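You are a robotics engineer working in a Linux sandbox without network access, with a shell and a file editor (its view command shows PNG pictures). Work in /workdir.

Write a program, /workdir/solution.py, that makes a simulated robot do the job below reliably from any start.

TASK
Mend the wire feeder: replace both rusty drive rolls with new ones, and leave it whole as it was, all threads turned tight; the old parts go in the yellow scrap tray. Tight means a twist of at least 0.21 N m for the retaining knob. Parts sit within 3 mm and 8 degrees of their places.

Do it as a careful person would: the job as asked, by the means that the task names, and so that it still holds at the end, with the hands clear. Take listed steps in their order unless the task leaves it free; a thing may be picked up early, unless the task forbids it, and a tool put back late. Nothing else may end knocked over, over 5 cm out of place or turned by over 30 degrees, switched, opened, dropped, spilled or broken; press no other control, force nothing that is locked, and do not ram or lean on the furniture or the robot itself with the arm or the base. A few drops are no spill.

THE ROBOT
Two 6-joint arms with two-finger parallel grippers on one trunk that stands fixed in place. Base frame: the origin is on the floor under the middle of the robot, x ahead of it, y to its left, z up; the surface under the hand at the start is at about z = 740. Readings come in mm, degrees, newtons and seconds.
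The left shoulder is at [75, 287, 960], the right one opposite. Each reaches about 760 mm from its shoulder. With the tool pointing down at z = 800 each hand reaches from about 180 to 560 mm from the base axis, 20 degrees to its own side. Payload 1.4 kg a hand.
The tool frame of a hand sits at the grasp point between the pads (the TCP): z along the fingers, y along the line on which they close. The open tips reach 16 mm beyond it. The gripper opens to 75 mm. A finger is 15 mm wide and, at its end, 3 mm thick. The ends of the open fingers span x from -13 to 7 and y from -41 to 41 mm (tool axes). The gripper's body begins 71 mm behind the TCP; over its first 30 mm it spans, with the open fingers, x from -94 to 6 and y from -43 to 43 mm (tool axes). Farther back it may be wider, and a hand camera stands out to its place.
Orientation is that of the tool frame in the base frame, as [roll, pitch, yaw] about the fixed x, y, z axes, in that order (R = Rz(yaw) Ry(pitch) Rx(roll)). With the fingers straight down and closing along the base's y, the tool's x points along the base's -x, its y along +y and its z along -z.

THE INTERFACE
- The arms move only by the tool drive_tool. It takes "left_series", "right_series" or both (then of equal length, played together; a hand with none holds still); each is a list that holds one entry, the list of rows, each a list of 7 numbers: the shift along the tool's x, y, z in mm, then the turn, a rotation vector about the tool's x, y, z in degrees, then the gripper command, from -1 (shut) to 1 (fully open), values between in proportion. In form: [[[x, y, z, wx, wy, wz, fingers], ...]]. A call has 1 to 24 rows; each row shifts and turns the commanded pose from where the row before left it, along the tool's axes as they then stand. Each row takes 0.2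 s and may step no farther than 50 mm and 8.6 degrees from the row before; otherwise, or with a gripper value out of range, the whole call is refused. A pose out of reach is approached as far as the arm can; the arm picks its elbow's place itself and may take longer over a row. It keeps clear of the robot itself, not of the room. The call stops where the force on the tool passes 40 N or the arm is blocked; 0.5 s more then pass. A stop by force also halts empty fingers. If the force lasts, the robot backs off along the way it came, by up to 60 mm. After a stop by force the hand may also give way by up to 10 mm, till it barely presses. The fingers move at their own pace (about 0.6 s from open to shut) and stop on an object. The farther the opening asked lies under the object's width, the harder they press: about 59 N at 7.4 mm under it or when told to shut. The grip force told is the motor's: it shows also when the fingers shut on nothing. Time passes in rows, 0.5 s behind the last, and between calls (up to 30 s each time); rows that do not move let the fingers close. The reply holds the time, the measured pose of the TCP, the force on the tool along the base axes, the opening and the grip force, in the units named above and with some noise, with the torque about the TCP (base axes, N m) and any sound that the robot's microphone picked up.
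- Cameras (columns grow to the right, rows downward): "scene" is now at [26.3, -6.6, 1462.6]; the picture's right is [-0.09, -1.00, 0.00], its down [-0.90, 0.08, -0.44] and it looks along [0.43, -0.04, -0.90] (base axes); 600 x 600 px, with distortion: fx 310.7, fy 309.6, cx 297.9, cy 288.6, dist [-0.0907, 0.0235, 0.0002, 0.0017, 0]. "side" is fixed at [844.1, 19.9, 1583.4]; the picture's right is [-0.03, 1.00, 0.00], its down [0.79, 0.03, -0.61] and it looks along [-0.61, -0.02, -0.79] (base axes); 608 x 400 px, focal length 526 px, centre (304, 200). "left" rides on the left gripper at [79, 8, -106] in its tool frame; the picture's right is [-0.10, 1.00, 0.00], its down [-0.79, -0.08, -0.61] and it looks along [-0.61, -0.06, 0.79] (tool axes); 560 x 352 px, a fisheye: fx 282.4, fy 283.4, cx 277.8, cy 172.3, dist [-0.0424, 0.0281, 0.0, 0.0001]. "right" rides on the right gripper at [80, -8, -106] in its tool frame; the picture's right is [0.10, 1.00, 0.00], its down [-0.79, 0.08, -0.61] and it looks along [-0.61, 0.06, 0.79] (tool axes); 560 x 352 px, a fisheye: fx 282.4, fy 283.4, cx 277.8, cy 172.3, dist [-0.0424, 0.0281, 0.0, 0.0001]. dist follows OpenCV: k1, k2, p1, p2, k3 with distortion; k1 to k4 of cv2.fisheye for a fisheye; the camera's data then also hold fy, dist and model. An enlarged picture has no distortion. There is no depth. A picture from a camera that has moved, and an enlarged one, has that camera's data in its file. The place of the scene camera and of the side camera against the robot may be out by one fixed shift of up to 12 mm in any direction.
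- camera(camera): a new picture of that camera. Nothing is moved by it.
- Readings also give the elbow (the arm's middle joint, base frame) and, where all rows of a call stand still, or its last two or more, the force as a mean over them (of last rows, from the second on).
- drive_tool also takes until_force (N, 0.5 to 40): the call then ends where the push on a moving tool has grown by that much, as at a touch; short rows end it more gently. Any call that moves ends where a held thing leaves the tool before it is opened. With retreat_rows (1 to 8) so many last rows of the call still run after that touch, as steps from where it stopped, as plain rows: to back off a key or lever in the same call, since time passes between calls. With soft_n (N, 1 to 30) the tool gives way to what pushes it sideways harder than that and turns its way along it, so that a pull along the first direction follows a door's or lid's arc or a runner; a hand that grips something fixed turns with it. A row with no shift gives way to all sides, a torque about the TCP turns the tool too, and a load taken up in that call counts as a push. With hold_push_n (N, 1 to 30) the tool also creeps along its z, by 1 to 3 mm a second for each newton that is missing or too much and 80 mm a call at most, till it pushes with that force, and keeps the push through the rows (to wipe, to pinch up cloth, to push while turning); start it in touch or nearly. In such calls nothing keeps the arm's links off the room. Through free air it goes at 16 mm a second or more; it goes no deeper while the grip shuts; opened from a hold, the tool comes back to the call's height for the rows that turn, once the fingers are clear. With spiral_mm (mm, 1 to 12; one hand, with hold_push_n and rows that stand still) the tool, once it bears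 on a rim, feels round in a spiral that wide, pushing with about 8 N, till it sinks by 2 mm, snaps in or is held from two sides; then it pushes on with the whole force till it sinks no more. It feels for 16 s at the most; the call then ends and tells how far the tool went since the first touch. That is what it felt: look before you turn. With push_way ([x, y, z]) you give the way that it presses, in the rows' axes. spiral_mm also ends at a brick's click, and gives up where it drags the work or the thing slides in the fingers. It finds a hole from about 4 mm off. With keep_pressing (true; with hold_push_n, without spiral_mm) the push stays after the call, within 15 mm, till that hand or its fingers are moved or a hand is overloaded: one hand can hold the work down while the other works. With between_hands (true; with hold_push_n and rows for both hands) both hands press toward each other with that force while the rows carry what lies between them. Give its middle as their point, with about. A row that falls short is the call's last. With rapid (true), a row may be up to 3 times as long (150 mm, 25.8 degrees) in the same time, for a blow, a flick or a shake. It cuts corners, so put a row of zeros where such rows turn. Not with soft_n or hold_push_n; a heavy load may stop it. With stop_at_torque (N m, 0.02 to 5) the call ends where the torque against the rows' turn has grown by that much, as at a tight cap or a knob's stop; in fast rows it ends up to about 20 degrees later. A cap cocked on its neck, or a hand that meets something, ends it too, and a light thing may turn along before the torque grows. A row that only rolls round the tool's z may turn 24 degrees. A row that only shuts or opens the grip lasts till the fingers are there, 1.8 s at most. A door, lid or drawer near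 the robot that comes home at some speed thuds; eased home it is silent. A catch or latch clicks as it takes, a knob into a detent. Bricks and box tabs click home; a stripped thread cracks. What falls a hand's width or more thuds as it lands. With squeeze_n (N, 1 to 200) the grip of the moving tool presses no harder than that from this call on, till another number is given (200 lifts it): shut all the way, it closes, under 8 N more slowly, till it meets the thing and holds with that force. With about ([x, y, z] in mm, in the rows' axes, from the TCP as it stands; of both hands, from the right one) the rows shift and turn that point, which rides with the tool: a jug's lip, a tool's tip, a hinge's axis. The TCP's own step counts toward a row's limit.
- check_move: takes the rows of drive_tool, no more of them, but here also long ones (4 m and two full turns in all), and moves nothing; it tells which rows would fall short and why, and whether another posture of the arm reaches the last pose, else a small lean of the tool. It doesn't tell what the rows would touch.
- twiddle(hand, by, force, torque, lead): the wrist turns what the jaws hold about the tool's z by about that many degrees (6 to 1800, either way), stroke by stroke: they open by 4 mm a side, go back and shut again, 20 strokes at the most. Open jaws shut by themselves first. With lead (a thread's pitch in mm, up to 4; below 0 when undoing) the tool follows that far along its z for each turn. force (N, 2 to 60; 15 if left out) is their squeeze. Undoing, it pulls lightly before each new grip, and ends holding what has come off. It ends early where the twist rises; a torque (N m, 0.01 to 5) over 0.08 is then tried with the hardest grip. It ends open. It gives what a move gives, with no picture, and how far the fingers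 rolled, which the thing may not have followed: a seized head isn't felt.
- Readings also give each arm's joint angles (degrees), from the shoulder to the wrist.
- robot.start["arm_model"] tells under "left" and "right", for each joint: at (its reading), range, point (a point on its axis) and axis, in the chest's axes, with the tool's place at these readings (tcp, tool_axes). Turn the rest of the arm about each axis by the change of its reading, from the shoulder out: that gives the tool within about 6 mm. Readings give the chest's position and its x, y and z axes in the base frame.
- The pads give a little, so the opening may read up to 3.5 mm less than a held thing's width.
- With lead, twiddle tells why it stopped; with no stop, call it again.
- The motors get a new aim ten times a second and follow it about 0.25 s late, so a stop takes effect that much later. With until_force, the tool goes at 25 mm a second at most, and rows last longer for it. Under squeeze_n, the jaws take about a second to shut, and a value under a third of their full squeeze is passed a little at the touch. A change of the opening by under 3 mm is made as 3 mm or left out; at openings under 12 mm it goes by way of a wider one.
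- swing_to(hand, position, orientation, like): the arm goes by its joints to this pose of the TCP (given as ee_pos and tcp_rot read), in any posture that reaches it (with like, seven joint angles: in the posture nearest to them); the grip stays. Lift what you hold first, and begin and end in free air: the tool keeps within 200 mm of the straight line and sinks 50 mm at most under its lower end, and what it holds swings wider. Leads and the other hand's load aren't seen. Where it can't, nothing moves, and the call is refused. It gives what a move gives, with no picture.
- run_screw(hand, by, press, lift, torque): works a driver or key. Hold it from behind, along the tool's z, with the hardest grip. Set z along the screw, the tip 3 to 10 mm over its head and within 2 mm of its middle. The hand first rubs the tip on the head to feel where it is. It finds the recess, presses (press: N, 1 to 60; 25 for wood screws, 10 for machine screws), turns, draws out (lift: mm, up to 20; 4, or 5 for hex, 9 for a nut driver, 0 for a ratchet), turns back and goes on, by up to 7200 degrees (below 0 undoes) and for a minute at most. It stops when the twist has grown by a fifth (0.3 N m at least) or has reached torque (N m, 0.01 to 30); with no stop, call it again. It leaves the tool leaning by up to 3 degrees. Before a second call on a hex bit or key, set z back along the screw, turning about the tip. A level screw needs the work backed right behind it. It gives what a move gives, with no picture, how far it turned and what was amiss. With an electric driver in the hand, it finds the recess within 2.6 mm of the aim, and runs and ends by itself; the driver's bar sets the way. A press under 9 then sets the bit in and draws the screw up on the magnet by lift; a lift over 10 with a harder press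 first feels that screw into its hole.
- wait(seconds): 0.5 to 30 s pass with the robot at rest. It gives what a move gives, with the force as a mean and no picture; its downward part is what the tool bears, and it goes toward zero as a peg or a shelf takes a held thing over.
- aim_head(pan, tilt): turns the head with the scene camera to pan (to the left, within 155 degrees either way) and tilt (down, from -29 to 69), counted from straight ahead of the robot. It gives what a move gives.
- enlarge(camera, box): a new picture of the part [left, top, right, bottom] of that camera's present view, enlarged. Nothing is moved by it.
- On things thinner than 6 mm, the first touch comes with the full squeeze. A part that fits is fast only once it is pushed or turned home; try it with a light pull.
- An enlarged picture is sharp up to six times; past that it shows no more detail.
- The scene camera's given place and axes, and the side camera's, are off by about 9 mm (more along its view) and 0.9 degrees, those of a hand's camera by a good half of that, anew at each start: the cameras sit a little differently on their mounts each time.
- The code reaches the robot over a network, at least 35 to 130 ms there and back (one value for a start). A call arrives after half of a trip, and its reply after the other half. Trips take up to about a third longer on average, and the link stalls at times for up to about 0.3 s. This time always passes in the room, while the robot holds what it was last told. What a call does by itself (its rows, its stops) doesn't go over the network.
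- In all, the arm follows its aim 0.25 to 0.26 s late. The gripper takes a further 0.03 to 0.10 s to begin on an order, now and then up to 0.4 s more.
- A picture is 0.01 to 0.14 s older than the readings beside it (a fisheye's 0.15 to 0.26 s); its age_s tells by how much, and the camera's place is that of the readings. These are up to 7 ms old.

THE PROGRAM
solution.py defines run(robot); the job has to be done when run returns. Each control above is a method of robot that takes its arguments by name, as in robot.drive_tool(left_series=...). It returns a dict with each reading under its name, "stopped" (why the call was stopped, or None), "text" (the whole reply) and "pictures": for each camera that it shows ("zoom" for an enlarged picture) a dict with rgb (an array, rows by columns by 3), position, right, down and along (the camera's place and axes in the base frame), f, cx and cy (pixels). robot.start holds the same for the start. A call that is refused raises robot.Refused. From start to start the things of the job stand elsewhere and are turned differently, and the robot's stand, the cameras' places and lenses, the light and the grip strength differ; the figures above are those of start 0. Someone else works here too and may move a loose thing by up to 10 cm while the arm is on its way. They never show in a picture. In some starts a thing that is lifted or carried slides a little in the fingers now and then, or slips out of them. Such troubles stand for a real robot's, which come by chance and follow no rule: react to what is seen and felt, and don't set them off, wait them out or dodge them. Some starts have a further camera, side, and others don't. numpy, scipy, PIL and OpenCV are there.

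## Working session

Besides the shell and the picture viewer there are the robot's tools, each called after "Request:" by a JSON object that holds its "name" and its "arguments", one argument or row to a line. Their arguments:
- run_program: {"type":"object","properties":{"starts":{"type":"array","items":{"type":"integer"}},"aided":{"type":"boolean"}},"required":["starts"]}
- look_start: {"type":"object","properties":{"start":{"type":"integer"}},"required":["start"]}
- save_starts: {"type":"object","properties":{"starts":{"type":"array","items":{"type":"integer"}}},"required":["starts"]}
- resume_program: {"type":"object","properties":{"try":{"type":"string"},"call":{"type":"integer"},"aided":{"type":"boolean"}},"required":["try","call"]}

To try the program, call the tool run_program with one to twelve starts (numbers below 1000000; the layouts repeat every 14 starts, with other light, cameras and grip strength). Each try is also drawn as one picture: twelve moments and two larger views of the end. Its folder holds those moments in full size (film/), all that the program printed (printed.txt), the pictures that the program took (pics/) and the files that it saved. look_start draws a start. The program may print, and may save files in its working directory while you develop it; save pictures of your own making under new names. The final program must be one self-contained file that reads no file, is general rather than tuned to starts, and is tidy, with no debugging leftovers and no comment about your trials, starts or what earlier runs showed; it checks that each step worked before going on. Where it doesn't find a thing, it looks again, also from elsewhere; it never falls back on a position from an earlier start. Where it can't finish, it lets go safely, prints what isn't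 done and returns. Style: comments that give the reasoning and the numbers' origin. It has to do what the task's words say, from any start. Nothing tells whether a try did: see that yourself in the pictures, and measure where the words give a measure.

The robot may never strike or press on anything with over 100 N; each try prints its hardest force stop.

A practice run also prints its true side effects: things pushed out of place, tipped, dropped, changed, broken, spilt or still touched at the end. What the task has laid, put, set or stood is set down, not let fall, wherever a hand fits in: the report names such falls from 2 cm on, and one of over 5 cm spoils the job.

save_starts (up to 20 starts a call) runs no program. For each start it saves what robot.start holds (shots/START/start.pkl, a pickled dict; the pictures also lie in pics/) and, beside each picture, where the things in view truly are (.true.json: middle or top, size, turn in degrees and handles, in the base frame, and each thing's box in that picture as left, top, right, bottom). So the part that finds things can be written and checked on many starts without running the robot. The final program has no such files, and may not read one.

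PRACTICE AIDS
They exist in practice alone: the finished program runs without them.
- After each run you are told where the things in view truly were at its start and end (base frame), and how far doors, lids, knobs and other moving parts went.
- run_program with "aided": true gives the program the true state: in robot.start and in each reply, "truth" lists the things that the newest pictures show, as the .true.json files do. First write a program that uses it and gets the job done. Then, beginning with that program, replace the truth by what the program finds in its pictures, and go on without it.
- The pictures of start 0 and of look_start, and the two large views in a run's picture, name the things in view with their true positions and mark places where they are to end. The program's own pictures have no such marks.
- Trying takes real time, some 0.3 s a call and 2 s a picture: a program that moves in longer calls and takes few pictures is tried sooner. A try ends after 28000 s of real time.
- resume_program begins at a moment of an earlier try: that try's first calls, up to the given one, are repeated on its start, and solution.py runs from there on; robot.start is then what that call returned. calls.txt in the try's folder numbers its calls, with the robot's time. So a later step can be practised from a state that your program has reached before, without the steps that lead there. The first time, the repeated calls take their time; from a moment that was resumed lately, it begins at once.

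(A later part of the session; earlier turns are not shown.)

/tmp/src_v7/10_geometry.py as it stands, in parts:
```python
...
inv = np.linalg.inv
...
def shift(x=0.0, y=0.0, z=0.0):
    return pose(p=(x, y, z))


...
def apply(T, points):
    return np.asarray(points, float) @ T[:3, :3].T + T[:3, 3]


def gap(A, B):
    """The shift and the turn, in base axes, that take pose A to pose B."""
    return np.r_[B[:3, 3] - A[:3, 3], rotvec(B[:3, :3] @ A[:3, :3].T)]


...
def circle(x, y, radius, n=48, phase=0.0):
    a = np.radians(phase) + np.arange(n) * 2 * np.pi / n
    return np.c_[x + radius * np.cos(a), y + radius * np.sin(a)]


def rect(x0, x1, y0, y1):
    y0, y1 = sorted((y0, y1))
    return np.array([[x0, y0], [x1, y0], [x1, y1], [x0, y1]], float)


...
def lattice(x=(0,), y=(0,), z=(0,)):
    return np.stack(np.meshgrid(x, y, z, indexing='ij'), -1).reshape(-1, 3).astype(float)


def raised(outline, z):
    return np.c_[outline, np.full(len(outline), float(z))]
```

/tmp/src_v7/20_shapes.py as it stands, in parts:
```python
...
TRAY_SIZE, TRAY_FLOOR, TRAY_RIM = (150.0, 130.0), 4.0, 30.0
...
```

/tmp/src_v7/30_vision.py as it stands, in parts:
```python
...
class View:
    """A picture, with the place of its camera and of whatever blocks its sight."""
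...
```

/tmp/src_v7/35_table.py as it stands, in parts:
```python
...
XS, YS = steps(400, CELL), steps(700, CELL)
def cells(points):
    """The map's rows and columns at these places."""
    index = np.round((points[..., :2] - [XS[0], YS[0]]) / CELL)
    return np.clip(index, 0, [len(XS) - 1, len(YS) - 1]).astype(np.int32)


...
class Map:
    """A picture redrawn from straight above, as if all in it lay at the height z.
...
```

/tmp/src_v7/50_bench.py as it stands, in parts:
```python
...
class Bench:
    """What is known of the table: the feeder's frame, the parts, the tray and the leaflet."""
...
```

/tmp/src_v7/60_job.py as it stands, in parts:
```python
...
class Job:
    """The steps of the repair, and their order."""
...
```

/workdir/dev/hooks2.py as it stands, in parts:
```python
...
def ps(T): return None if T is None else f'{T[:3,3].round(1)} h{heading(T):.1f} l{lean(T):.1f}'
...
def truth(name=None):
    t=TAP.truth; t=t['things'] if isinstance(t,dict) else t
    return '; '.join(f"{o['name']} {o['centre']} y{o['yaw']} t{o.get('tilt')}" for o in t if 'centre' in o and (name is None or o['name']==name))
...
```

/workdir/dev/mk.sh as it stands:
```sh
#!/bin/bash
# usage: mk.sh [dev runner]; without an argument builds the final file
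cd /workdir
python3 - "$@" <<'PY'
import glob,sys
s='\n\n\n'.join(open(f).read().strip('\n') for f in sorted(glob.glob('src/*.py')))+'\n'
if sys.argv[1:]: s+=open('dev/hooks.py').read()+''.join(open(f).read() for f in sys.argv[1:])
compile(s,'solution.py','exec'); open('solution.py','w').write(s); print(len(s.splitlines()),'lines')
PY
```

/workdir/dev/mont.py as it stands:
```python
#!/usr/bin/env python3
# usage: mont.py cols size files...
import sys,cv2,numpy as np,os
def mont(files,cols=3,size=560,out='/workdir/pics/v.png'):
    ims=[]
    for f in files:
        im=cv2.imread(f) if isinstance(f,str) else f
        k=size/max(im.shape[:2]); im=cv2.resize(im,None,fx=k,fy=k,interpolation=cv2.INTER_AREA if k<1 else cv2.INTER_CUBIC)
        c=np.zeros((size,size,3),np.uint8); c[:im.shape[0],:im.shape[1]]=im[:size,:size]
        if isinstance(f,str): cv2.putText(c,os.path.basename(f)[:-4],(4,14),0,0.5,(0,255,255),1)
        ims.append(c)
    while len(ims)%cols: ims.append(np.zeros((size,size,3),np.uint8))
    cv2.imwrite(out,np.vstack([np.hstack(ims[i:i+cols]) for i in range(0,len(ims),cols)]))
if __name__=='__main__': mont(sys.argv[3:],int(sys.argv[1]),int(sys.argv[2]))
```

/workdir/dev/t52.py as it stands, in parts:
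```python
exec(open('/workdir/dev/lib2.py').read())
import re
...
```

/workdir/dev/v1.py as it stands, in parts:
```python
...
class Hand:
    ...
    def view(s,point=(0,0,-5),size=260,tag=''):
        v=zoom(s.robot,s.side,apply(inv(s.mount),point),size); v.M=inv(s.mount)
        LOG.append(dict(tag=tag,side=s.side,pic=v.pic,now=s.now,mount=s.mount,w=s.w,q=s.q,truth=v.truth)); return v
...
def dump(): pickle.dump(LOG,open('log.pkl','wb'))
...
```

View /tmp/a.png

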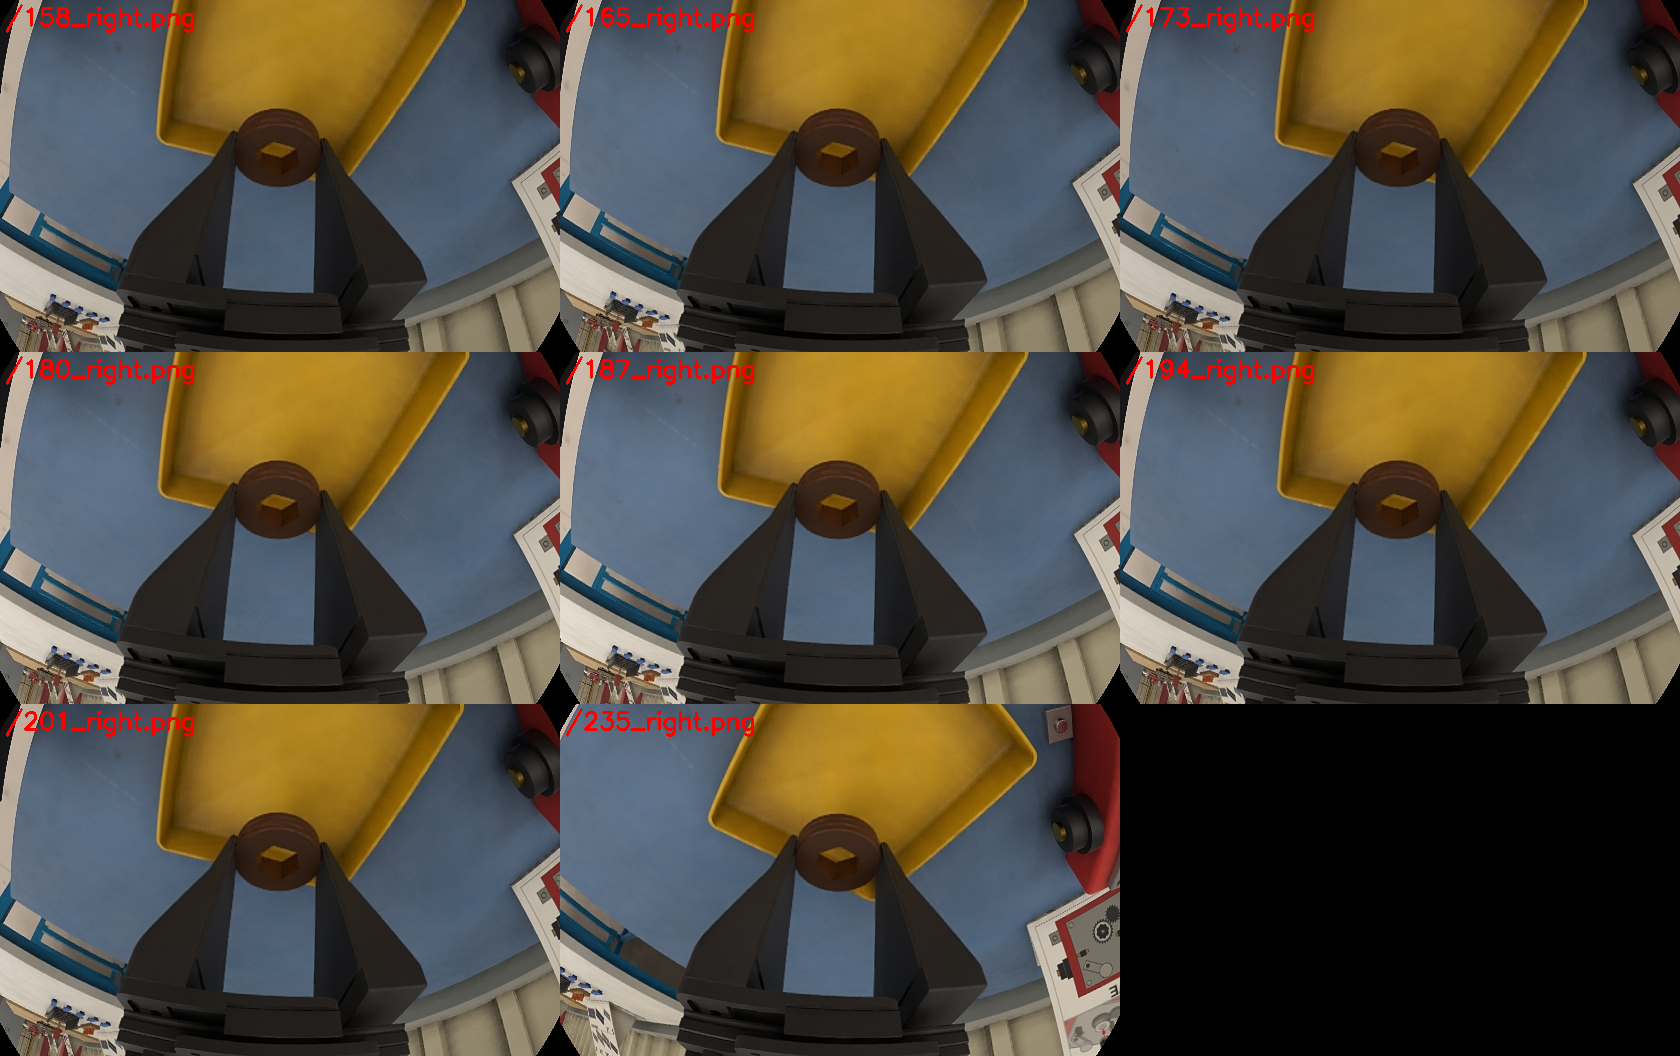

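```bash
cd /workdir && cat runs/048_start231/pics/158_right.json; echo; grep -n "find_tray" -B2 -A8 dev/hooks2.py | head -50; grep -h "find_tray" runs/04[0-6]*/log.txt | awk '{$1="";$2="";print}' | sort | uniq -c | sort -rn | awk '$1<3' | head -70
```

```text
{"position": [230.5, -283.3, 903.3], "right": [0.6662, 0.745, 0.0339], "down": [0.4724, -0.4566, 0.7539], "along": [0.5772, -0.4861, -0.6561], "f": 282.4, "cx": 277.8, "cy": 172.3, "fy": 283.4, "dist": [-0.0424, 0.0281, 0.0, 0.0001], "model": "fisheye", "age_s": 0.201}
36-trace(Bench,'survey',lambda s,r,p:f'tray {ps(s.tray)} '+'; '.join(f'{t.name} {ps(t.pose)}' for t in s.things))
37-trace(Bench,'find_feeder',lambda s,r,p:f'feeder at {ps(inv(s.base))}')
38:trace(Bench,'find_tray',lambda s,r,p,v,*a:f'{ps(r)} against {ps(s.tray)}')
39-trace(Plan,'__init__',lambda s,r,p,*a:f'{s.thing.name} {s.hand.side} m{s.room.margin} sweep{s.sweep} from {None if s.start is None else ts(s.start@s.grasp)} to {ts(s.goal@s.grasp)}')
40-_play=Arm.play
41-def play(s,rows,opening=None,**o):
42-    r=_play(s,rows,opening,**o)
43-    if o: say(stamp(s),s.side[0],'play',len(rows),*o,st(s))
44-    return r
45-Arm.play=play
46-def truth(name=None):
      2   find_tray [ -50. -270. 0.] h-63.0 l0.0 against [ -50. -270. 0.] h-63.0 l0.0
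      2   find_tray [ -46. -230. 0.] h78.0 l0.0 against [ -46. -230. 0.] h78.0 l0.0
      2   find_tray [ -20. -262. 0.] h78.0 l0.0 against [ -20. -262. 0.] h78.0 l0.0
      1   find_tray [-100. -264. 0.] h-87.0 l0.0 against [ -96. -260. 0.] h-84.0 l0.0
      1   find_tray [-100. -262. 0.] h-87.0 l0.0 against [ -96. -260. 0.] h-84.0 l0.0
      1   find_tray [ -96. -260. 0.] h-84.0 l0.0 against None
      1   find_tray [ -58. -274. 0.] h-63.0 l0.0 against [ -52. -268. 0.] h-63.0 l0.0
      1   find_tray [ -58. -272. 0.] h-60.0 l0.0 against [ -50. -272. 0.] h-63.0 l0.0
      1   find_tray [ -58. -268. 0.] h-60.0 l0.0 against [ -50. -272. 0.] h-63.0 l0.0
      1   find_tray [ -58. -266. 0.] h-60.0 l0.0 against [ -52. -268. 0.] h-63.0 l0.0
      1   find_tray [ -54. -230. 0.] h81.0 l0.0 against [ -46. -230. 0.] h78.0 l0.0
      1   find_tray [ -52. -268. 0.] h-63.0 l0.0 against [ -52. -268. 0.] h-63.0 l0.0
      1   find_tray [ -52. -268. 0.] h-63.0 l0.0 against None
      1   find_tray [ -50. -272. 0.] h-63.0 l0.0 against [ -50. -272. 0.] h-63.0 l0.0
      1   find_tray [ -50. -272. 0.] h-63.0 l0.0 against None
      1   find_tray [ -50. -270. 0.] h-63.0 l0.0 against [ -50. -272. 0.] h-63.0 l0.0
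      1   find_tray [ -46. -230. 0.] h78.0 l0.0 against [ -44. -230. 0.] h78.0 l0.0
      1   find_tray [ -44. -230. 0.] h78.0 l0.0 against [ -44. -230. 0.] h78.0 l0.0
      1   find_tray [ -44. -230. 0.] h78.0 l0.0 against None
      1   find_tray [ -28. -268. 0.] h78.0 l0.0 against [ -20. -262. 0.] h78.0 l0.0
      1   find_tray [ -24. -334. 0.] h72.0 l0.0 against [ -16. -332. 0.] h72.0 l0.0
      1   find_tray [ -22. -332. 0.] h72.0 l0.0 against [ -16. -332. 0.] h72.0 l0.0
      1   find_tray [ -22. -314. 0.] h-63.0 l0.0 against [ -18. -308. 0.] h-66.0 l0.0
      1   find_tray [ -22. -308. 0.] h-63.0 l0.0 against [ -18. -308. 0.] h-66.0 l0.0
      1   find_tray [ -20. -304. 0.] h-66.0 l0.0 against [ -18. -308. 0.] h-66.0 l0.0
      1   find_tray [ -20. -262. 0.] h78.0 l0.0 against [ -18. -262. 0.] h78.0 l0.0
      1   find_tray [ -20. -262. 0.] h78.0 l0.0 against [ -16. -264. 0.] h78.0 l0.0
      1   find_tray [ -18. -330. 0.] h72.0 l0.0 against [ -18. -330. 0.] h72.0 l0.0
      1   find_tray [ -18. -330. 0.] h72.0 l0.0 against [ -16. -332. 0.] h72.0 l0.0
      1   find_tray [ -18. -308. 0.] h-66.0 l0.0 against None
      1   find_tray [ -18. -272. 0.] h78.0 l0.0 against [ -16. -264. 0.] h78.0 l0.0
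      1   find_tray [ -18. -264. 0.] h-51.0 l0.0 against None
      1   find_tray [ -18. -262. 0.] h78.0 l0.0 against [ -20. -262. 0.] h78.0 l0.0
      1   find_tray [ -16. -332. 0.] h72.0 l0.0 against None
      1   find_tray [ -16. -270. 0.] h-48.0 l0.0 against [ -18. -264. 0.] h-51.0 l0.0
      1   find_tray [ -16. -264. 0.] h78.0 l0.0 against [ -16. -264. 0.] h78.0 l0.0
      1   find_tray [ -16. -264. 0.] h78.0 l0.0 against None
```

```bash
cd /workdir && cat > dev/x2.py <<'EOF'
_ft=Bench.find_tray
_bring=Job.bring
def bring(s,hand,T):
    s.bench._goal=T; _bring(s,hand,T)
Job.bring=bring
def find_tray(s,view,z=TRAY_RIM/2):
    r=_ft(s,view,z)
    if z==TRAY_RIM: pickle.dump((view.lens,view.place,view.blocked,s.tray,s._goal,r,s.base,truth('yellow scrap tray')),open(f'tray_{TAP.n}.pkl','wb'))
    return r
Bench.find_tray=find_tray
class Done(BaseException): pass
def fit_roll(s,*a): raise Done
Job.fit_roll=fit_roll
_run3=run
def run(robot):
    try: _run3(robot)
    except Done: pass
EOF
dev/mk.sh dev/hooks2.py dev/main.py dev/x2.py
```

```text
2143 lines
```

Request:
{"name": "run_program", "arguments": {
  "starts": [231,217,226,225,229,232,233,235],
  "aided": true
}}

```text
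start 231: the program ran to its end; ended at 406 s after 203 calls; force stops 0; side effects: none; picture: runs/049_start231/film.png
truly, at the start (base frame, mm): drive roll middle [239.0, 115.0, 746.0], turned 164.0 degrees; drive roll middle [244.0, 234.0, 746.0], turned 37.0 degrees; retaining knob middle [345.0, -16.0, 835.0], turned -90.0 degrees; retaining knob middle [345.0, -84.0, 835.0], turned -90.0 degrees; rusty drive roll middle [345.0, -16.0, 817.0], turned -90.0 degrees; rusty drive roll middle [345.0, -84.0, 817.0], turned -90.0 degrees; feeder scrap top [292.0, -318.0, 744.0], turned -62.0 degrees; yellow scrap tray middle [292.0, -318.0, 755.0], turned -62.0 degrees; wire feeder leaflet middle [593.0, 13.0, 873.0], turned -77.0 degrees
truly, at the end (base frame, mm): drive roll middle [239.0, 115.0, 746.0], turned 164.0 degrees; drive roll middle [244.0, 234.0, 746.0], turned 37.0 degrees; retaining knob middle [311.0, 22.0, 810.0], turned -135.0 degrees; retaining knob middle [311.0, -124.0, 810.0], turned -180.0 degrees; rusty drive roll middle [302.0, 146.0, 746.0], turned -103.0 degrees; rusty drive roll middle [309.0, -348.0, 750.0], turned -153.0 degrees; feeder scrap top [292.0, -318.0, 744.0], turned -62.0 degrees; yellow scrap tray middle [292.0, -318.0, 755.0], turned -62.0 degrees
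Setback in scrapping the left rusty roll: the tray is not where it was.
Setback in scrapping a loose rusty roll: the tray is not where it was.
Setback in scrapping a loose rusty roll: the tray is not where it was.
Setback in scrapping a loose rusty roll: the tray is not where it was.
Setback in scrapping a loose rusty roll: the tray is not where it was.
Setback in scrapping a loose rusty roll: the tray is not where it was.
Setback in scrapping a loose rusty roll: the tray is not where it was.

start 217: the program ran to its end; ended at 281 s after 144 calls; force stops 0; side effects: none; picture: runs/049_start217/film.png
truly, at the start (base frame, mm): drive roll middle [239.0, 115.0, 746.0], turned 164.0 degrees; drive roll middle [244.0, 234.0, 746.0], turned 37.0 degrees; retaining knob middle [345.0, -16.0, 835.0], turned -90.0 degrees; retaining knob middle [345.0, -84.0, 835.0], turned -90.0 degrees; rusty drive roll middle [345.0, -16.0, 817.0], turned -90.0 degrees; rusty drive roll middle [345.0, -84.0, 817.0], turned -90.0 degrees; feeder scrap top [292.0, -318.0, 744.0], turned -62.0 degrees; yellow scrap tray middle [292.0, -318.0, 755.0], turned -62.0 degrees; wire feeder leaflet middle [593.0, 13.0, 873.0], turned -77.0 degrees
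truly, at the end (base frame, mm): drive roll middle [239.0, 115.0, 746.0], turned 164.0 degrees; drive roll middle [244.0, 234.0, 746.0], turned 37.0 degrees; retaining knob middle [312.0, 23.0, 810.0], turned 180.0 degrees; retaining knob middle [312.0, -123.0, 810.0], turned 180.0 degrees; rusty drive roll middle [310.0, -347.0, 750.0], turned -153.0 degrees; rusty drive roll middle [282.0, -294.0, 750.0], turned -153.0 degrees; feeder scrap top [292.0, -318.0, 744.0], turned -62.0 degrees; yellow scrap tray middle [292.0, -318.0, 755.0], turned -62.0 degrees; wire feeder leaflet middle [593.0, 13.0, 873.0], turned -77.0 degrees

start 226: the program ran to its end; ended at 344 s after 207 calls; force stops 0; side effects: none; picture: runs/049_start226/film.png
truly, at the start (base frame, mm): drive roll middle [524.0, 145.0, 746.0], turned -157.0 degrees; drive roll middle [393.0, 276.0, 746.0], turned 56.0 degrees; retaining knob middle [495.0, 34.0, 835.0], turned -90.0 degrees; retaining knob middle [495.0, -34.0, 835.0], turned -90.0 degrees; rusty drive roll middle [495.0, 34.0, 817.0], turned -90.0 degrees; rusty drive roll middle [495.0, -34.0, 817.0], turned -90.0 degrees; feeder scrap top [446.0, -227.0, 744.0], turned -101.0 degrees; yellow scrap tray middle [446.0, -227.0, 755.0], turned -101.0 degrees
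truly, at the end (base frame, mm): drive roll middle [524.0, 145.0, 746.0], turned -157.0 degrees; drive roll middle [393.0, 276.0, 746.0], turned 56.0 degrees; retaining knob middle [463.0, 72.0, 810.0], turned -135.0 degrees; retaining knob middle [465.0, -72.0, 810.0], turned -135.0 degrees; rusty drive roll middle [461.0, -199.0, 750.0], turned -72.0 degrees; rusty drive roll middle [447.0, -258.0, 750.0], turned -132.0 degrees; feeder scrap top [446.0, -227.0, 744.0], turned -101.0 degrees; yellow scrap tray middle [446.0, -227.0, 755.0], turned -101.0 degrees; wire feeder leaflet middle [767.0, 9.0, 873.0], turned -81.0 degrees

start 225: the program ran to its end; ended at 290 s after 157 calls; force stops 0; side effects: none; picture: runs/049_start225/film.png
truly, at the start (base frame, mm): drive roll middle [338.0, 324.0, 746.0], turned 126.0 degrees; drive roll middle [504.0, 192.0, 746.0], turned -140.0 degrees; retaining knob middle [445.0, 34.0, 835.0], turned -90.0 degrees; retaining knob middle [445.0, -34.0, 835.0], turned -90.0 degrees; rusty drive roll middle [445.0, 34.0, 817.0], turned -90.0 degrees; rusty drive roll middle [445.0, -34.0, 817.0], turned -90.0 degrees; feeder scrap top [510.0, -286.0, 744.0], turned -85.0 degrees; yellow scrap tray middle [510.0, -286.0, 755.0], turned -85.0 degrees
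truly, at the end (base frame, mm): drive roll middle [338.0, 324.0, 746.0], turned 126.0 degrees; drive roll middle [504.0, 192.0, 746.0], turned -140.0 degrees; retaining knob middle [411.0, 73.0, 810.0], turned 180.0 degrees; retaining knob middle [409.0, -75.0, 810.0], turned 179.0 degrees; rusty drive roll middle [509.0, -319.0, 750.0], turned -177.0 degrees; rusty drive roll middle [508.0, -258.0, 750.0], turned -117.0 degrees; feeder scrap top [510.0, -288.0, 744.0], turned -85.0 degrees; yellow scrap tray middle [510.0, -288.0, 755.0], turned -85.0 degrees; wire feeder leaflet middle [731.0, 85.0, 873.0], turned -103.0 degrees

start 229: the program ran to its end; ended at 279 s after 150 calls; force stops 0; side effects: none; picture: runs/049_start229/film.png
truly, at the start (base frame, mm): drive roll middle [500.0, 369.0, 746.0], turned -92.0 degrees; drive roll middle [313.0, 266.0, 746.0], turned 85.0 degrees; retaining knob middle [395.0, 84.0, 835.0], turned -90.0 degrees; retaining knob middle [395.0, 16.0, 835.0], turned -90.0 degrees; rusty drive roll middle [395.0, 84.0, 817.0], turned -90.0 degrees; rusty drive roll middle [395.0, 16.0, 817.0], turned -90.0 degrees; feeder scrap top [329.0, -214.0, 744.0], turned -119.0 degrees; yellow scrap tray middle [329.0, -214.0, 755.0], turned -119.0 degrees; wire feeder leaflet middle [619.0, -22.0, 873.0], turned -102.0 degrees
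truly, at the end (base frame, mm): drive roll middle [500.0, 369.0, 746.0], turned -92.0 degrees; drive roll middle [313.0, 266.0, 746.0], turned 85.0 degrees; retaining knob middle [363.0, 122.0, 810.0], turned -180.0 degrees; retaining knob middle [362.0, -24.0, 810.0], turned 180.0 degrees; rusty drive roll middle [345.0, -187.0, 750.0], turned -147.0 degrees; rusty drive roll middle [318.0, -242.0, 750.0], turned -147.0 degrees; feeder scrap top [329.0, -214.0, 744.0], turned -119.0 degrees; yellow scrap tray middle [329.0, -214.0, 755.0], turned -119.0 degrees; wire feeder leaflet middle [619.0, -22.0, 873.0], turned -102.0 degrees

start 232: the program ran to its end; ended at 276 s after 142 calls; force stops 0; side effects: none; picture: runs/049_start232/film.png
truly, at the start (base frame, mm): drive roll middle [414.0, 156.0, 746.0], turned -131.0 degrees; drive roll middle [228.0, 92.0, 746.0], turned -58.0 degrees; retaining knob middle [345.0, 34.0, 835.0], turned -90.0 degrees; retaining knob middle [345.0, -34.0, 835.0], turned -90.0 degrees; rusty drive roll middle [345.0, 34.0, 817.0], turned -90.0 degrees; rusty drive roll middle [345.0, -34.0, 817.0], turned -90.0 degrees; feeder scrap top [327.0, -331.0, 744.0], turned -86.0 degrees; yellow scrap tray middle [327.0, -331.0, 755.0], turned -86.0 degrees; wire feeder leaflet middle [612.0, 74.0, 873.0], turned -83.0 degrees
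truly, at the end (base frame, mm): drive roll middle [414.0, 156.0, 746.0], turned -131.0 degrees; drive roll middle [228.0, 92.0, 746.0], turned -58.0 degrees; retaining knob middle [312.0, 72.0, 810.0], turned 180.0 degrees; retaining knob middle [311.0, -74.0, 810.0], turned -180.0 degrees; rusty drive roll middle [336.0, -362.0, 750.0], turned -174.0 degrees; rusty drive roll middle [328.0, -303.0, 750.0], turned -114.0 degrees; feeder scrap top [327.0, -333.0, 744.0], turned -85.0 degrees; yellow scrap tray middle [327.0, -333.0, 755.0], turned -85.0 degrees

start 233: the program ran to its end; ended at 288 s after 150 calls; force stops 0; side effects: none; picture: runs/049_start233/film.png
truly, at the start (base frame, mm): drive roll middle [387.0, 270.0, 746.0], turned 171.0 degrees; drive roll middle [251.0, 384.0, 746.0], turned 38.0 degrees; retaining knob middle [345.0, 134.0, 835.0], turned -90.0 degrees; retaining knob middle [345.0, 66.0, 835.0], turned -90.0 degrees; rusty drive roll middle [345.0, 134.0, 817.0], turned -90.0 degrees; rusty drive roll middle [345.0, 66.0, 817.0], turned -90.0 degrees; feeder scrap top [246.0, -158.0, 744.0], turned -83.0 degrees; yellow scrap tray middle [246.0, -158.0, 755.0], turned -83.0 degrees; wire feeder leaflet middle [582.0, 7.0, 873.0], turned -105.0 degrees
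truly, at the end (base frame, mm): drive roll middle [387.0, 270.0, 746.0], turned 171.0 degrees; drive roll middle [251.0, 384.0, 746.0], turned 38.0 degrees; retaining knob middle [311.0, 171.0, 810.0], turned 180.0 degrees; retaining knob middle [312.0, 28.0, 810.0], turned 90.0 degrees; rusty drive roll middle [246.0, -125.0, 750.0], turned -115.0 degrees; rusty drive roll middle [254.0, -190.0, 750.0], turned -54.0 degrees; feeder scrap top [246.0, -158.0, 744.0], turned -83.0 degrees; yellow scrap tray middle [246.0, -158.0, 755.0], turned -83.0 degrees; wire feeder leaflet middle [582.0, 7.0, 873.0], turned -105.0 degrees

start 235: the program ran to its end; ended at 297 s after 153 calls; force stops 0; side effects: none; picture: runs/049_start235/film.png
truly, at the start (base frame, mm): drive roll middle [427.0, 115.0, 746.0], turned -130.0 degrees; drive roll middle [337.0, 167.0, 746.0], turned 124.0 degrees; retaining knob middle [445.0, -66.0, 835.0], turned -90.0 degrees; retaining knob middle [445.0, -134.0, 835.0], turned -90.0 degrees; rusty drive roll middle [445.0, -66.0, 817.0], turned -90.0 degrees; rusty drive roll middle [445.0, -134.0, 817.0], turned -90.0 degrees; feeder scrap top [426.0, -428.0, 744.0], turned -106.0 degrees; yellow scrap tray middle [426.0, -428.0, 755.0], turned -106.0 degrees
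truly, at the end (base frame, mm): drive roll middle [427.0, 115.0, 746.0], turned -130.0 degrees; drive roll middle [337.0, 167.0, 746.0], turned 124.0 degrees; retaining knob middle [412.0, -26.0, 810.0], turned 135.0 degrees; retaining knob middle [412.0, -172.0, 810.0], turned -180.0 degrees; rusty drive roll middle [437.0, -399.0, 750.0], turned -78.0 degrees; rusty drive roll middle [421.0, -457.0, 750.0], turned -138.0 degrees; feeder scrap top [426.0, -428.0, 744.0], turned -106.0 degrees; yellow scrap tray middle [426.0, -428.0, 755.0], turned -106.0 degrees; wire feeder leaflet middle [746.0, -156.0, 873.0], turned -93.0 degrees
```

```bash
cd /workdir && cat > dev/t53.py <<'EOF'
exec(open('/workdir/dev/lib2.py').read())
ims=[]
for f in sorted(glob.glob('/workdir/runs/049*/tray_*.pkl')):
    lens,place,blocked,tray,goal,r,base,tr=pickle.load(open(f,'rb'))
    v=View(lens,place); v.blocked=blocked
    print(f[14:],ps(tray),'seen',ps(r),'d',None if r is None else np.round(gap(tray,r)[:2]),'goal in seen',None if r is None else np.round((inv(r)@goal)[:2,3]),tr[16:])
    m=Map(v,TRAY_RIM); im=m.rgb[...,::-1].copy(); im[m.yellow]=(0,255,255); im[~m.seen]=im[~m.seen]*.3; im=im.astype(np.uint8)
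    for T,c in ((tray,(0,255,0)),(r,(0,0,255))):
        if T is not None: cv2.polylines(im,[cells(apply(T,raised(rect(-75,75,-65,65),0)))[:,::-1].copy()],True,c)
    cv2.circle(im,tuple(int(x) for x in cells(goal[:3,3])[::-1]),10,(255,0,0))
    i,j=cells(tray[:3,3]); im=cv2.resize(im[i-70:i+70,j-70:j+70][::-1,::-1],(280,280),interpolation=0); cv2.putText(im,f[23:-4],(3,15),0,.5,(255,255,255)); ims.append(im)
ims=ims[:24]
while len(ims)%6: ims.append(ims[0]*0)
cv2.imwrite('/tmp/a.png',np.vstack([np.hstack(ims[i:i+6]) for i in range(0,len(ims),6)]))
EOF
python3 dev/t53.py
```

```text
Traceback (most recent call last):
  File "/workdir/dev/t53.py", line 6, in <module>
    print(f[14:],ps(tray),'seen',ps(r),'d',None if r is None else np.round(gap(tray,r)[:2]),'goal in seen',None if r is None else np.round((inv(r)@goal)[:2,3]),tr[16:])
                 ^^
NameError: name 'ps' is not defined. Did you mean: 'os'?
```

View /tmp/a.png

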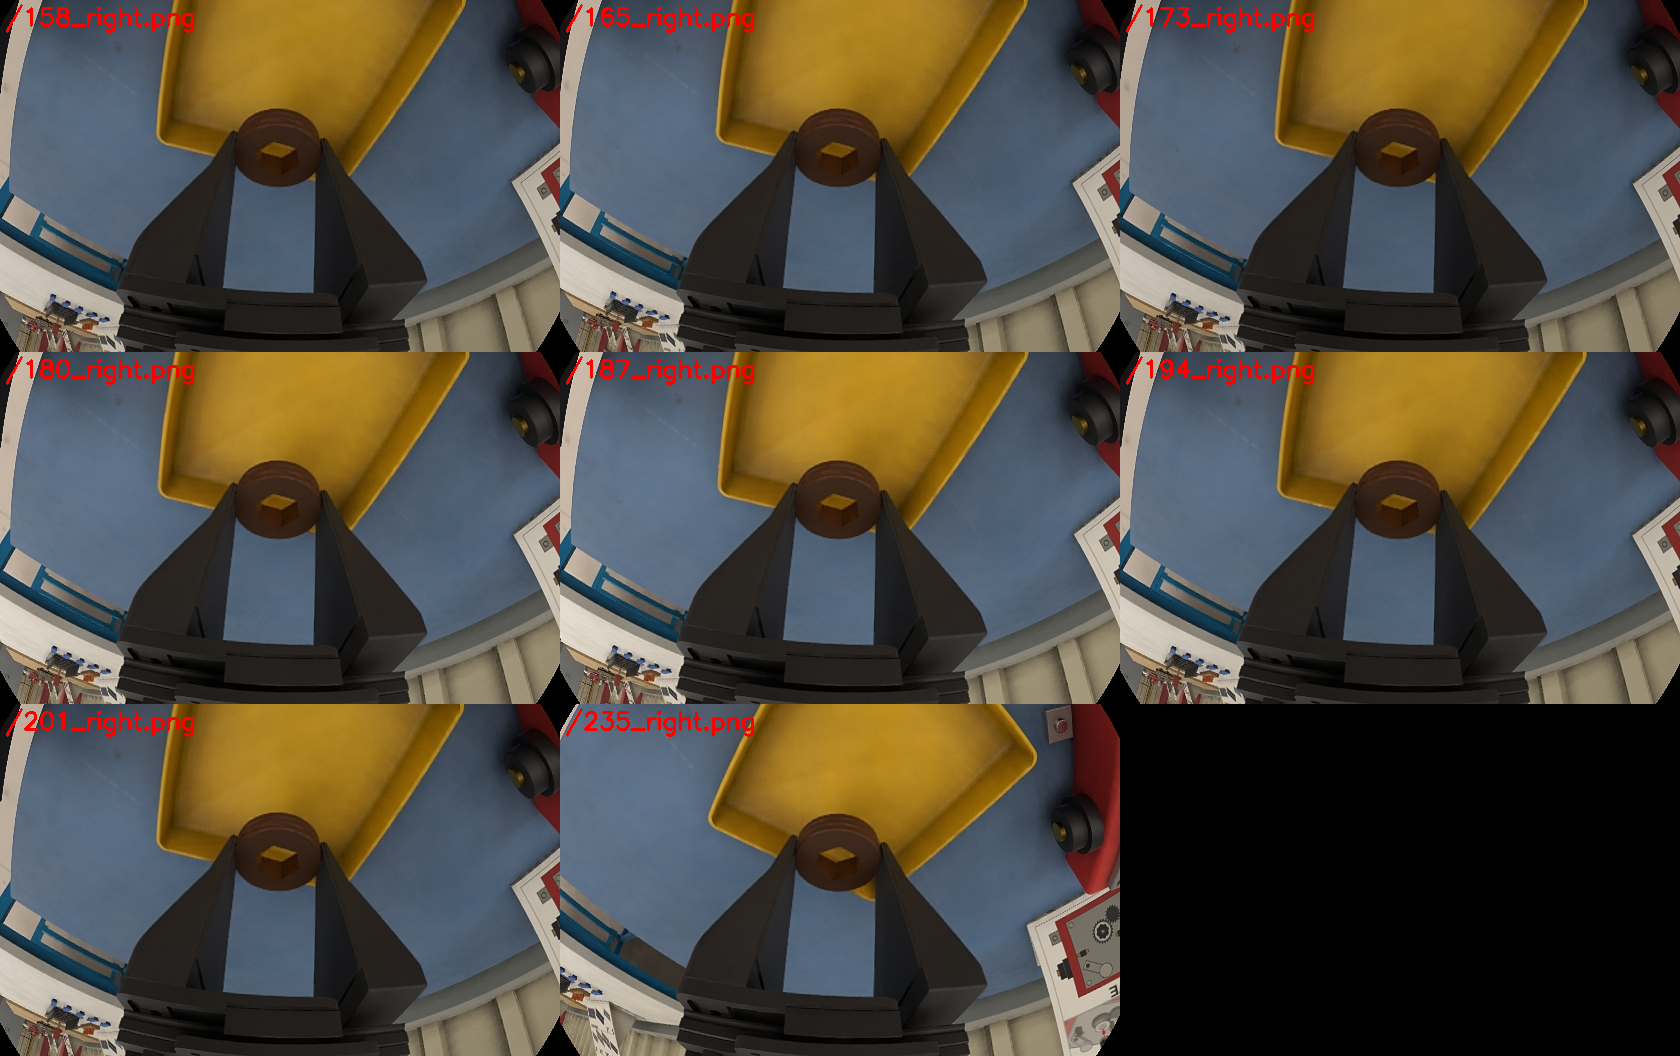

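```bash
cd /workdir && sed -i "s/^ims=\[\]/ims=[]\nps=lambda T: None if T is None else (np.round(T[:2,3]).tolist(),round(heading(T)))/" dev/t53.py && python3 dev/t53.py
```

```text
049_start217/tray_124.pkl ([-50.0, -272.0], -63) seen ([-60.0, -274.0], -60) d [-10.  -2.] goal in seen [33.  8.] y [292.0, -318.0, 755.0] y-62.0 t0
049_start217/tray_139.pkl ([-50.0, -272.0], -63) seen ([-58.0, -264.0], -63) d [-8.  8.] goal in seen [-19.   3.] y [292.0, -318.0, 755.0] y-62.0 t0
049_start225/tray_132.pkl ([70.0, -288.0], -87) seen ([64.0, -294.0], -84) d [-6. -6.] goal in seen [25.  5.] y [510.0, -286.0, 755.0] y-85.0 t0
049_start225/tray_151.pkl ([70.0, -288.0], -87) seen ([62.0, -290.0], -84) d [-8. -2.] goal in seen [-31.  10.] y [510.0, -288.0, 755.0] y-85.0 t0
049_start226/tray_182.pkl ([-44.0, -230.0], 78) seen ([-54.0, -228.0], 78) d [-10.   2.] goal in seen [ 30. -10.] y [446.0, -227.0, 755.0] y-101.0 t0
049_start226/tray_201.pkl ([-44.0, -230.0], 78) seen ([-48.0, -232.0], 81) d [-4. -2.] goal in seen [-27.  -2.] y [446.0, -227.0, 755.0] y-101.0 t0
049_start229/tray_128.pkl ([-64.0, -266.0], 63) seen ([-70.0, -264.0], 60) d [-6.  2.] goal in seen [31. -5.] y [329.0, -214.0, 755.0] y-119.0 t0
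049_start229/tray_145.pkl ([-64.0, -266.0], 63) seen ([-66.0, -276.0], -30) d [ -2. -10.] goal in seen [ -2. -20.] y [329.0, -214.0, 755.0] y-119.0 t0
049_start231/tray_127.pkl ([-50.0, -272.0], -63) seen None d None goal in seen None y [292.0, -318.0, 755.0] y-62.0 t0
049_start231/tray_134.pkl ([-50.0, -272.0], -63) seen None d None goal in seen None y [292.0, -318.0, 755.0] y-62.0 t0
049_start231/tray_141.pkl ([-50.0, -272.0], -63) seen None d None goal in seen None y [292.0, -318.0, 755.0] y-62.0 t0
049_start231/tray_148.pkl ([-50.0, -272.0], -63) seen None d None goal in seen None y [292.0, -318.0, 755.0] y-62.0 t0
049_start231/tray_155.pkl ([-50.0, -272.0], -63) seen None d None goal in seen None y [292.0, -318.0, 755.0] y-62.0 t0
049_start231/tray_162.pkl ([-50.0, -272.0], -63) seen None d None goal in seen None y [292.0, -318.0, 755.0] y-62.0 t0
049_start231/tray_169.pkl ([-50.0, -272.0], -63) seen None d None goal in seen None y [292.0, -318.0, 755.0] y-62.0 t0
049_start231/tray_198.pkl ([-50.0, -272.0], -63) seen ([-54.0, -276.0], -60) d [-4. -4.] goal in seen [28.  4.] y [292.0, -318.0, 755.0] y-62.0 t0
049_start232/tray_121.pkl ([-16.0, -334.0], -84) seen ([-14.0, -340.0], -90) d [ 2. -6.] goal in seen [24.  1.] y [327.0, -331.0, 755.0] y-86.0 t0
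049_start232/tray_137.pkl ([-16.0, -334.0], -84) seen ([-16.0, -332.0], -84) d [0. 2.] goal in seen [-28.  -0.] y [327.0, -331.0, 755.0] y-86.0 t0
049_start233/tray_125.pkl ([-96.0, -260.0], -84) seen ([-104.0, -262.0], -84) d [-8. -2.] goal in seen [-31.   8.] y [246.0, -158.0, 755.0] y-83.0 t0
049_start233/tray_145.pkl ([-96.0, -260.0], -84) seen ([-100.0, -266.0], -84) d [-4. -6.] goal in seen [24.  5.] y [246.0, -158.0, 755.0] y-83.0 t0
049_start235/tray_130.pkl ([-16.0, -332.0], 72) seen ([-24.0, -330.0], 75) d [-8.  2.] goal in seen [ 30. -10.] y [426.0, -428.0, 755.0] y-106.0 t0
049_start235/tray_148.pkl ([-16.0, -332.0], 72) seen ([-24.0, -334.0], 72) d [-8. -2.] goal in seen [-26.  -7.] y [426.0, -428.0, 755.0] y-106.0 t0
```

View /tmp/a.png

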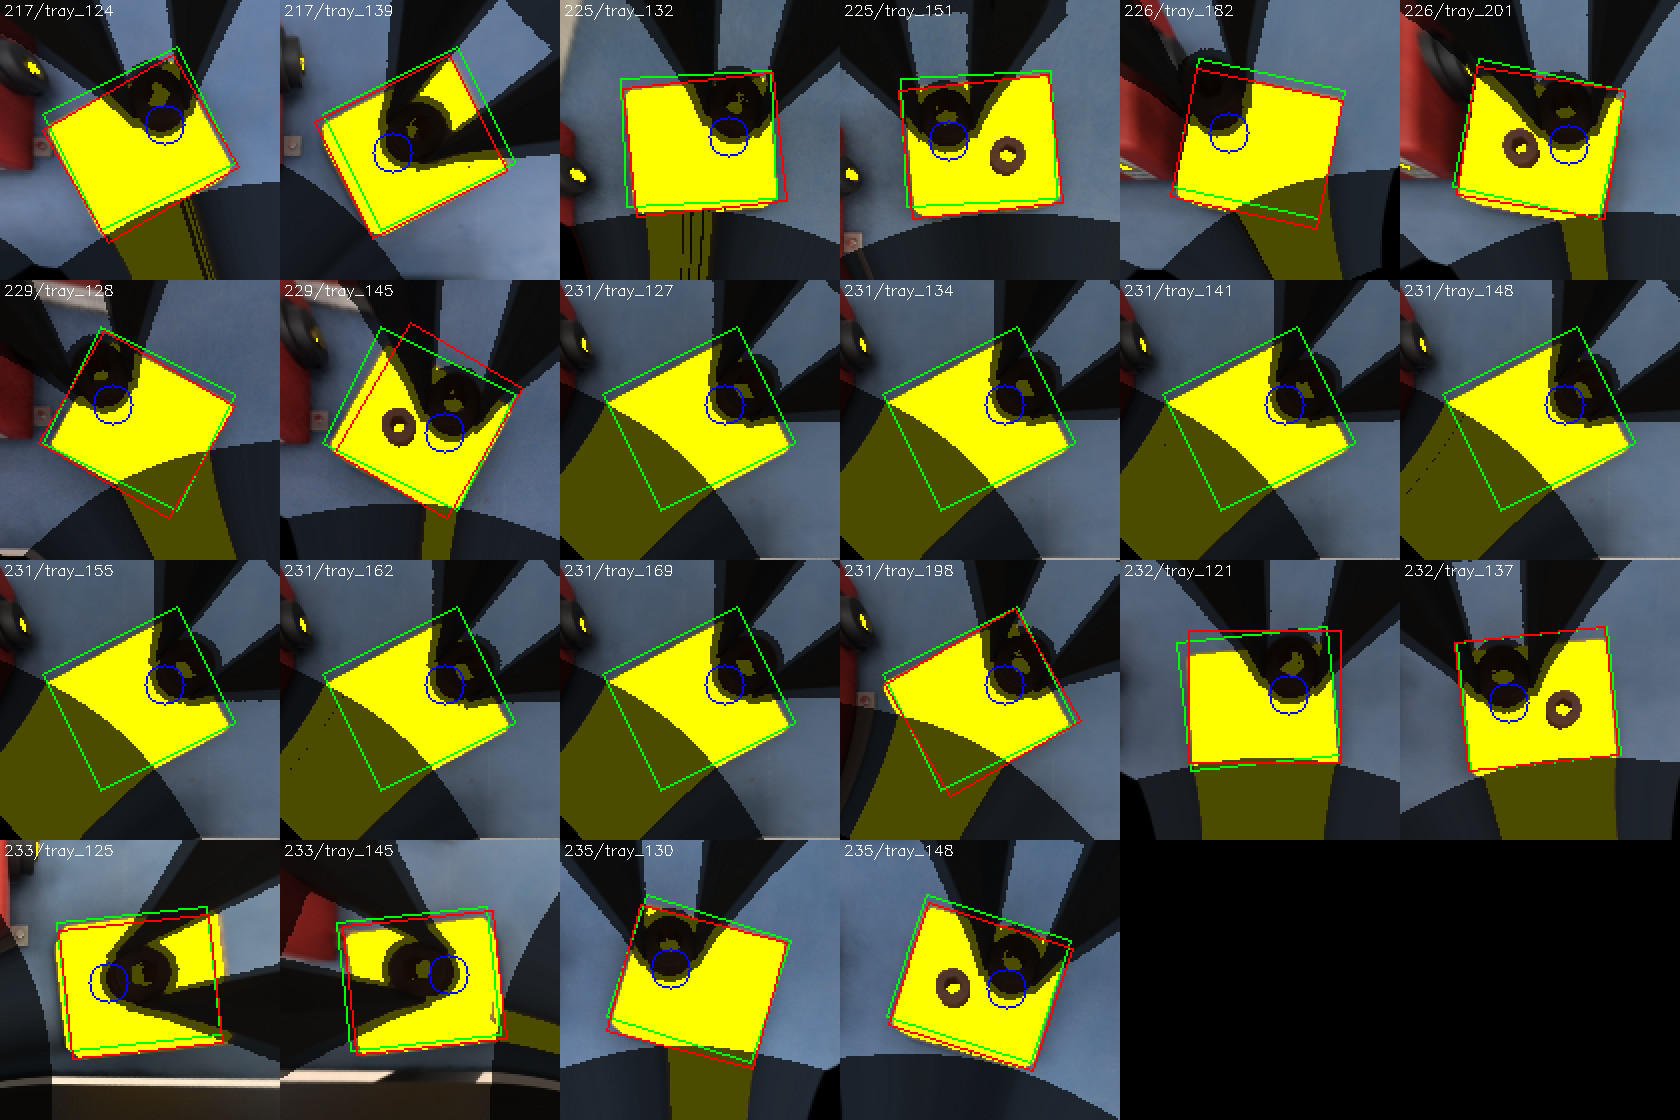

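```bash
cd /workdir && cat > dev/t54.py <<'EOF'
exec(open('/workdir/dev/lib2.py').read())
G=lattice(XS,YS)
def stat(m,tray,d):
    outside=(abs(apply(inv(tray),G)[:,:2])-np.array(TRAY_SIZE)/2).max(1).reshape(m.seen.shape)
    a=m.seen&(outside<-d)&(outside>-d-10); b=m.seen&(outside>d)&(outside<d+10)
    return (~m.yellow&a).sum()/max(a.sum(),1),(m.yellow&b).sum()/max(b.sum(),1),a.sum(),b.sum()
D=[]
for f in sorted(glob.glob('/workdir/runs/049*/tray_*.pkl')):
    if '231' in f and not ('127' in f or '198' in f): continue
    lens,place,blocked,tray,goal,r,base,tr=pickle.load(open(f,'rb'))
    v=View(lens,place); v.blocked=blocked; D.append((f[23:],Map(v,TRAY_RIM),tray))
for d in (15,18):
    print('d',d)
    for f,m,tray in D:
        s=stat(m,tray,d); row=f'{f} {s[0]:.2f} {s[1]:.2f} n{s[2]},{s[3]} |'
        for R in (20,30,40,60,100):
            v=[sum(stat(m,shift(*p)@tray,d)[:2]) for p in circle(0,0,R,8)]
            row+=f' {R}: {min(v):.2f}-{max(v):.2f}'
        print(row)
EOF
python3 dev/t54.py
```

```text
d 15
217/tray_124.pkl 0.00 0.00 n712,1066 | 20: 0.00-0.47 30: 0.02-0.75 40: 0.22-0.93 60: 0.60-1.01 100: 0.83-1.28
217/tray_139.pkl 0.00 0.00 n730,1212 | 20: 0.00-0.62 30: 0.13-1.05 40: 0.49-1.18 60: 0.42-1.49 100: 0.70-1.10
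225/tray_132.pkl 0.00 0.00 n727,1062 | 20: 0.00-0.48 30: 0.14-0.86 40: 0.23-0.96 60: 0.25-0.99 100: 0.50-1.41
225/tray_151.pkl 0.00 0.00 n681,1036 | 20: 0.00-0.61 30: 0.17-0.89 40: 0.22-1.08 60: 0.36-1.15 100: 0.45-1.32
226/tray_182.pkl 0.00 0.00 n680,1138 | 20: 0.00-0.45 30: 0.13-0.63 40: 0.42-0.82 60: 0.42-1.00 100: 0.74-1.30
226/tray_201.pkl 0.00 0.00 n639,1188 | 20: 0.00-0.45 30: 0.11-0.98 40: 0.35-1.11 60: 0.47-1.21 100: 0.60-1.35
229/tray_128.pkl 0.00 0.00 n624,1077 | 20: 0.01-0.47 30: 0.21-0.60 40: 0.29-0.83 60: 0.33-0.92 100: 0.74-1.24
229/tray_145.pkl 0.00 0.00 n630,1175 | 20: 0.00-0.60 30: 0.13-0.91 40: 0.35-1.12 60: 0.66-1.17 100: 0.77-1.25
231/tray_127.pkl 0.00 0.00 n507,880 | 20: 0.00-0.78 30: 0.06-0.91 40: 0.12-0.99 60: 0.19-0.97 100: 0.69-1.44
231/tray_198.pkl 0.00 0.00 n543,973 | 20: 0.00-0.57 30: 0.15-0.71 40: 0.19-0.84 60: 0.20-0.97 100: 0.77-1.44
232/tray_121.pkl 0.00 0.00 n707,922 | 20: 0.00-0.43 30: 0.00-0.72 40: 0.17-0.93 60: 0.22-0.97 100: 0.48-1.42
232/tray_137.pkl 0.00 0.00 n680,906 | 20: 0.00-0.47 30: 0.03-0.89 40: 0.21-1.07 60: 0.32-1.12 100: 0.39-1.35
233/tray_125.pkl 0.00 0.00 n680,1312 | 20: 0.00-0.55 30: 0.24-0.85 40: 0.59-1.11 60: 0.46-1.21 100: 0.54-1.05
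233/tray_145.pkl 0.00 0.00 n755,1099 | 20: 0.00-0.63 30: 0.15-1.18 40: 0.47-1.44 60: 0.47-1.50 100: 0.37-1.12
235/tray_130.pkl 0.00 0.00 n724,1084 | 20: 0.00-0.45 30: 0.19-0.69 40: 0.31-0.81 60: 0.34-0.98 100: 0.72-1.34
235/tray_148.pkl 0.00 0.00 n675,1158 | 20: 0.00-0.59 30: 0.15-0.98 40: 0.30-1.09 60: 0.45-1.05 100: 0.73-1.37
d 18
217/tray_124.pkl 0.00 0.00 n665,1068 | 20: 0.00-0.40 30: 0.00-0.59 40: 0.11-0.88 60: 0.51-1.00 100: 0.83-1.33
217/tray_139.pkl 0.00 0.00 n673,1221 | 20: 0.00-0.51 30: 0.01-0.92 40: 0.45-1.20 60: 0.43-1.41 100: 0.58-1.13
225/tray_132.pkl 0.00 0.00 n684,1064 | 20: 0.00-0.37 30: 0.07-0.73 40: 0.21-0.93 60: 0.24-0.97 100: 0.48-1.42
225/tray_151.pkl 0.01 0.00 n637,1032 | 20: 0.00-0.53 30: 0.04-0.75 40: 0.25-1.04 60: 0.35-1.21 100: 0.41-1.35
226/tray_182.pkl 0.00 0.00 n658,1173 | 20: 0.00-0.41 30: 0.02-0.53 40: 0.39-0.70 60: 0.41-0.99 100: 0.67-1.30
226/tray_201.pkl 0.00 0.00 n594,1203 | 20: 0.00-0.43 30: 0.01-0.93 40: 0.37-1.11 60: 0.47-1.22 100: 0.55-1.31
229/tray_128.pkl 0.00 0.00 n602,1098 | 20: 0.00-0.39 30: 0.12-0.58 40: 0.27-0.69 60: 0.31-0.93 100: 0.62-1.29
229/tray_145.pkl 0.00 0.00 n577,1192 | 20: 0.00-0.52 30: 0.05-0.80 40: 0.31-1.05 60: 0.61-1.19 100: 0.73-1.27
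231/tray_127.pkl 0.00 0.00 n489,910 | 20: 0.00-0.61 30: 0.03-0.88 40: 0.12-0.94 60: 0.16-0.94 100: 0.58-1.48
231/tray_198.pkl 0.00 0.00 n524,992 | 20: 0.00-0.41 30: 0.08-0.68 40: 0.18-0.74 60: 0.18-0.91 100: 0.65-1.44
232/tray_121.pkl 0.00 0.00 n667,935 | 20: 0.00-0.26 30: 0.00-0.58 40: 0.11-0.86 60: 0.21-1.02 100: 0.45-1.43
232/tray_137.pkl 0.00 0.00 n644,922 | 20: 0.00-0.37 30: 0.00-0.73 40: 0.24-1.03 60: 0.33-1.14 100: 0.36-1.38
233/tray_125.pkl 0.00 0.00 n634,1294 | 20: 0.00-0.45 30: 0.12-0.85 40: 0.53-1.02 60: 0.48-1.21 100: 0.46-1.05
233/tray_145.pkl 0.00 0.00 n685,1116 | 20: 0.00-0.50 30: 0.03-1.16 40: 0.42-1.47 60: 0.49-1.46 100: 0.37-1.14
235/tray_130.pkl 0.00 0.00 n672,1095 | 20: 0.00-0.37 30: 0.06-0.54 40: 0.31-0.74 60: 0.27-0.96 100: 0.62-1.36
235/tray_148.pkl 0.00 0.00 n628,1165 | 20: 0.00-0.53 30: 0.04-0.89 40: 0.36-1.07 60: 0.37-1.05 100: 0.64-1.36
```

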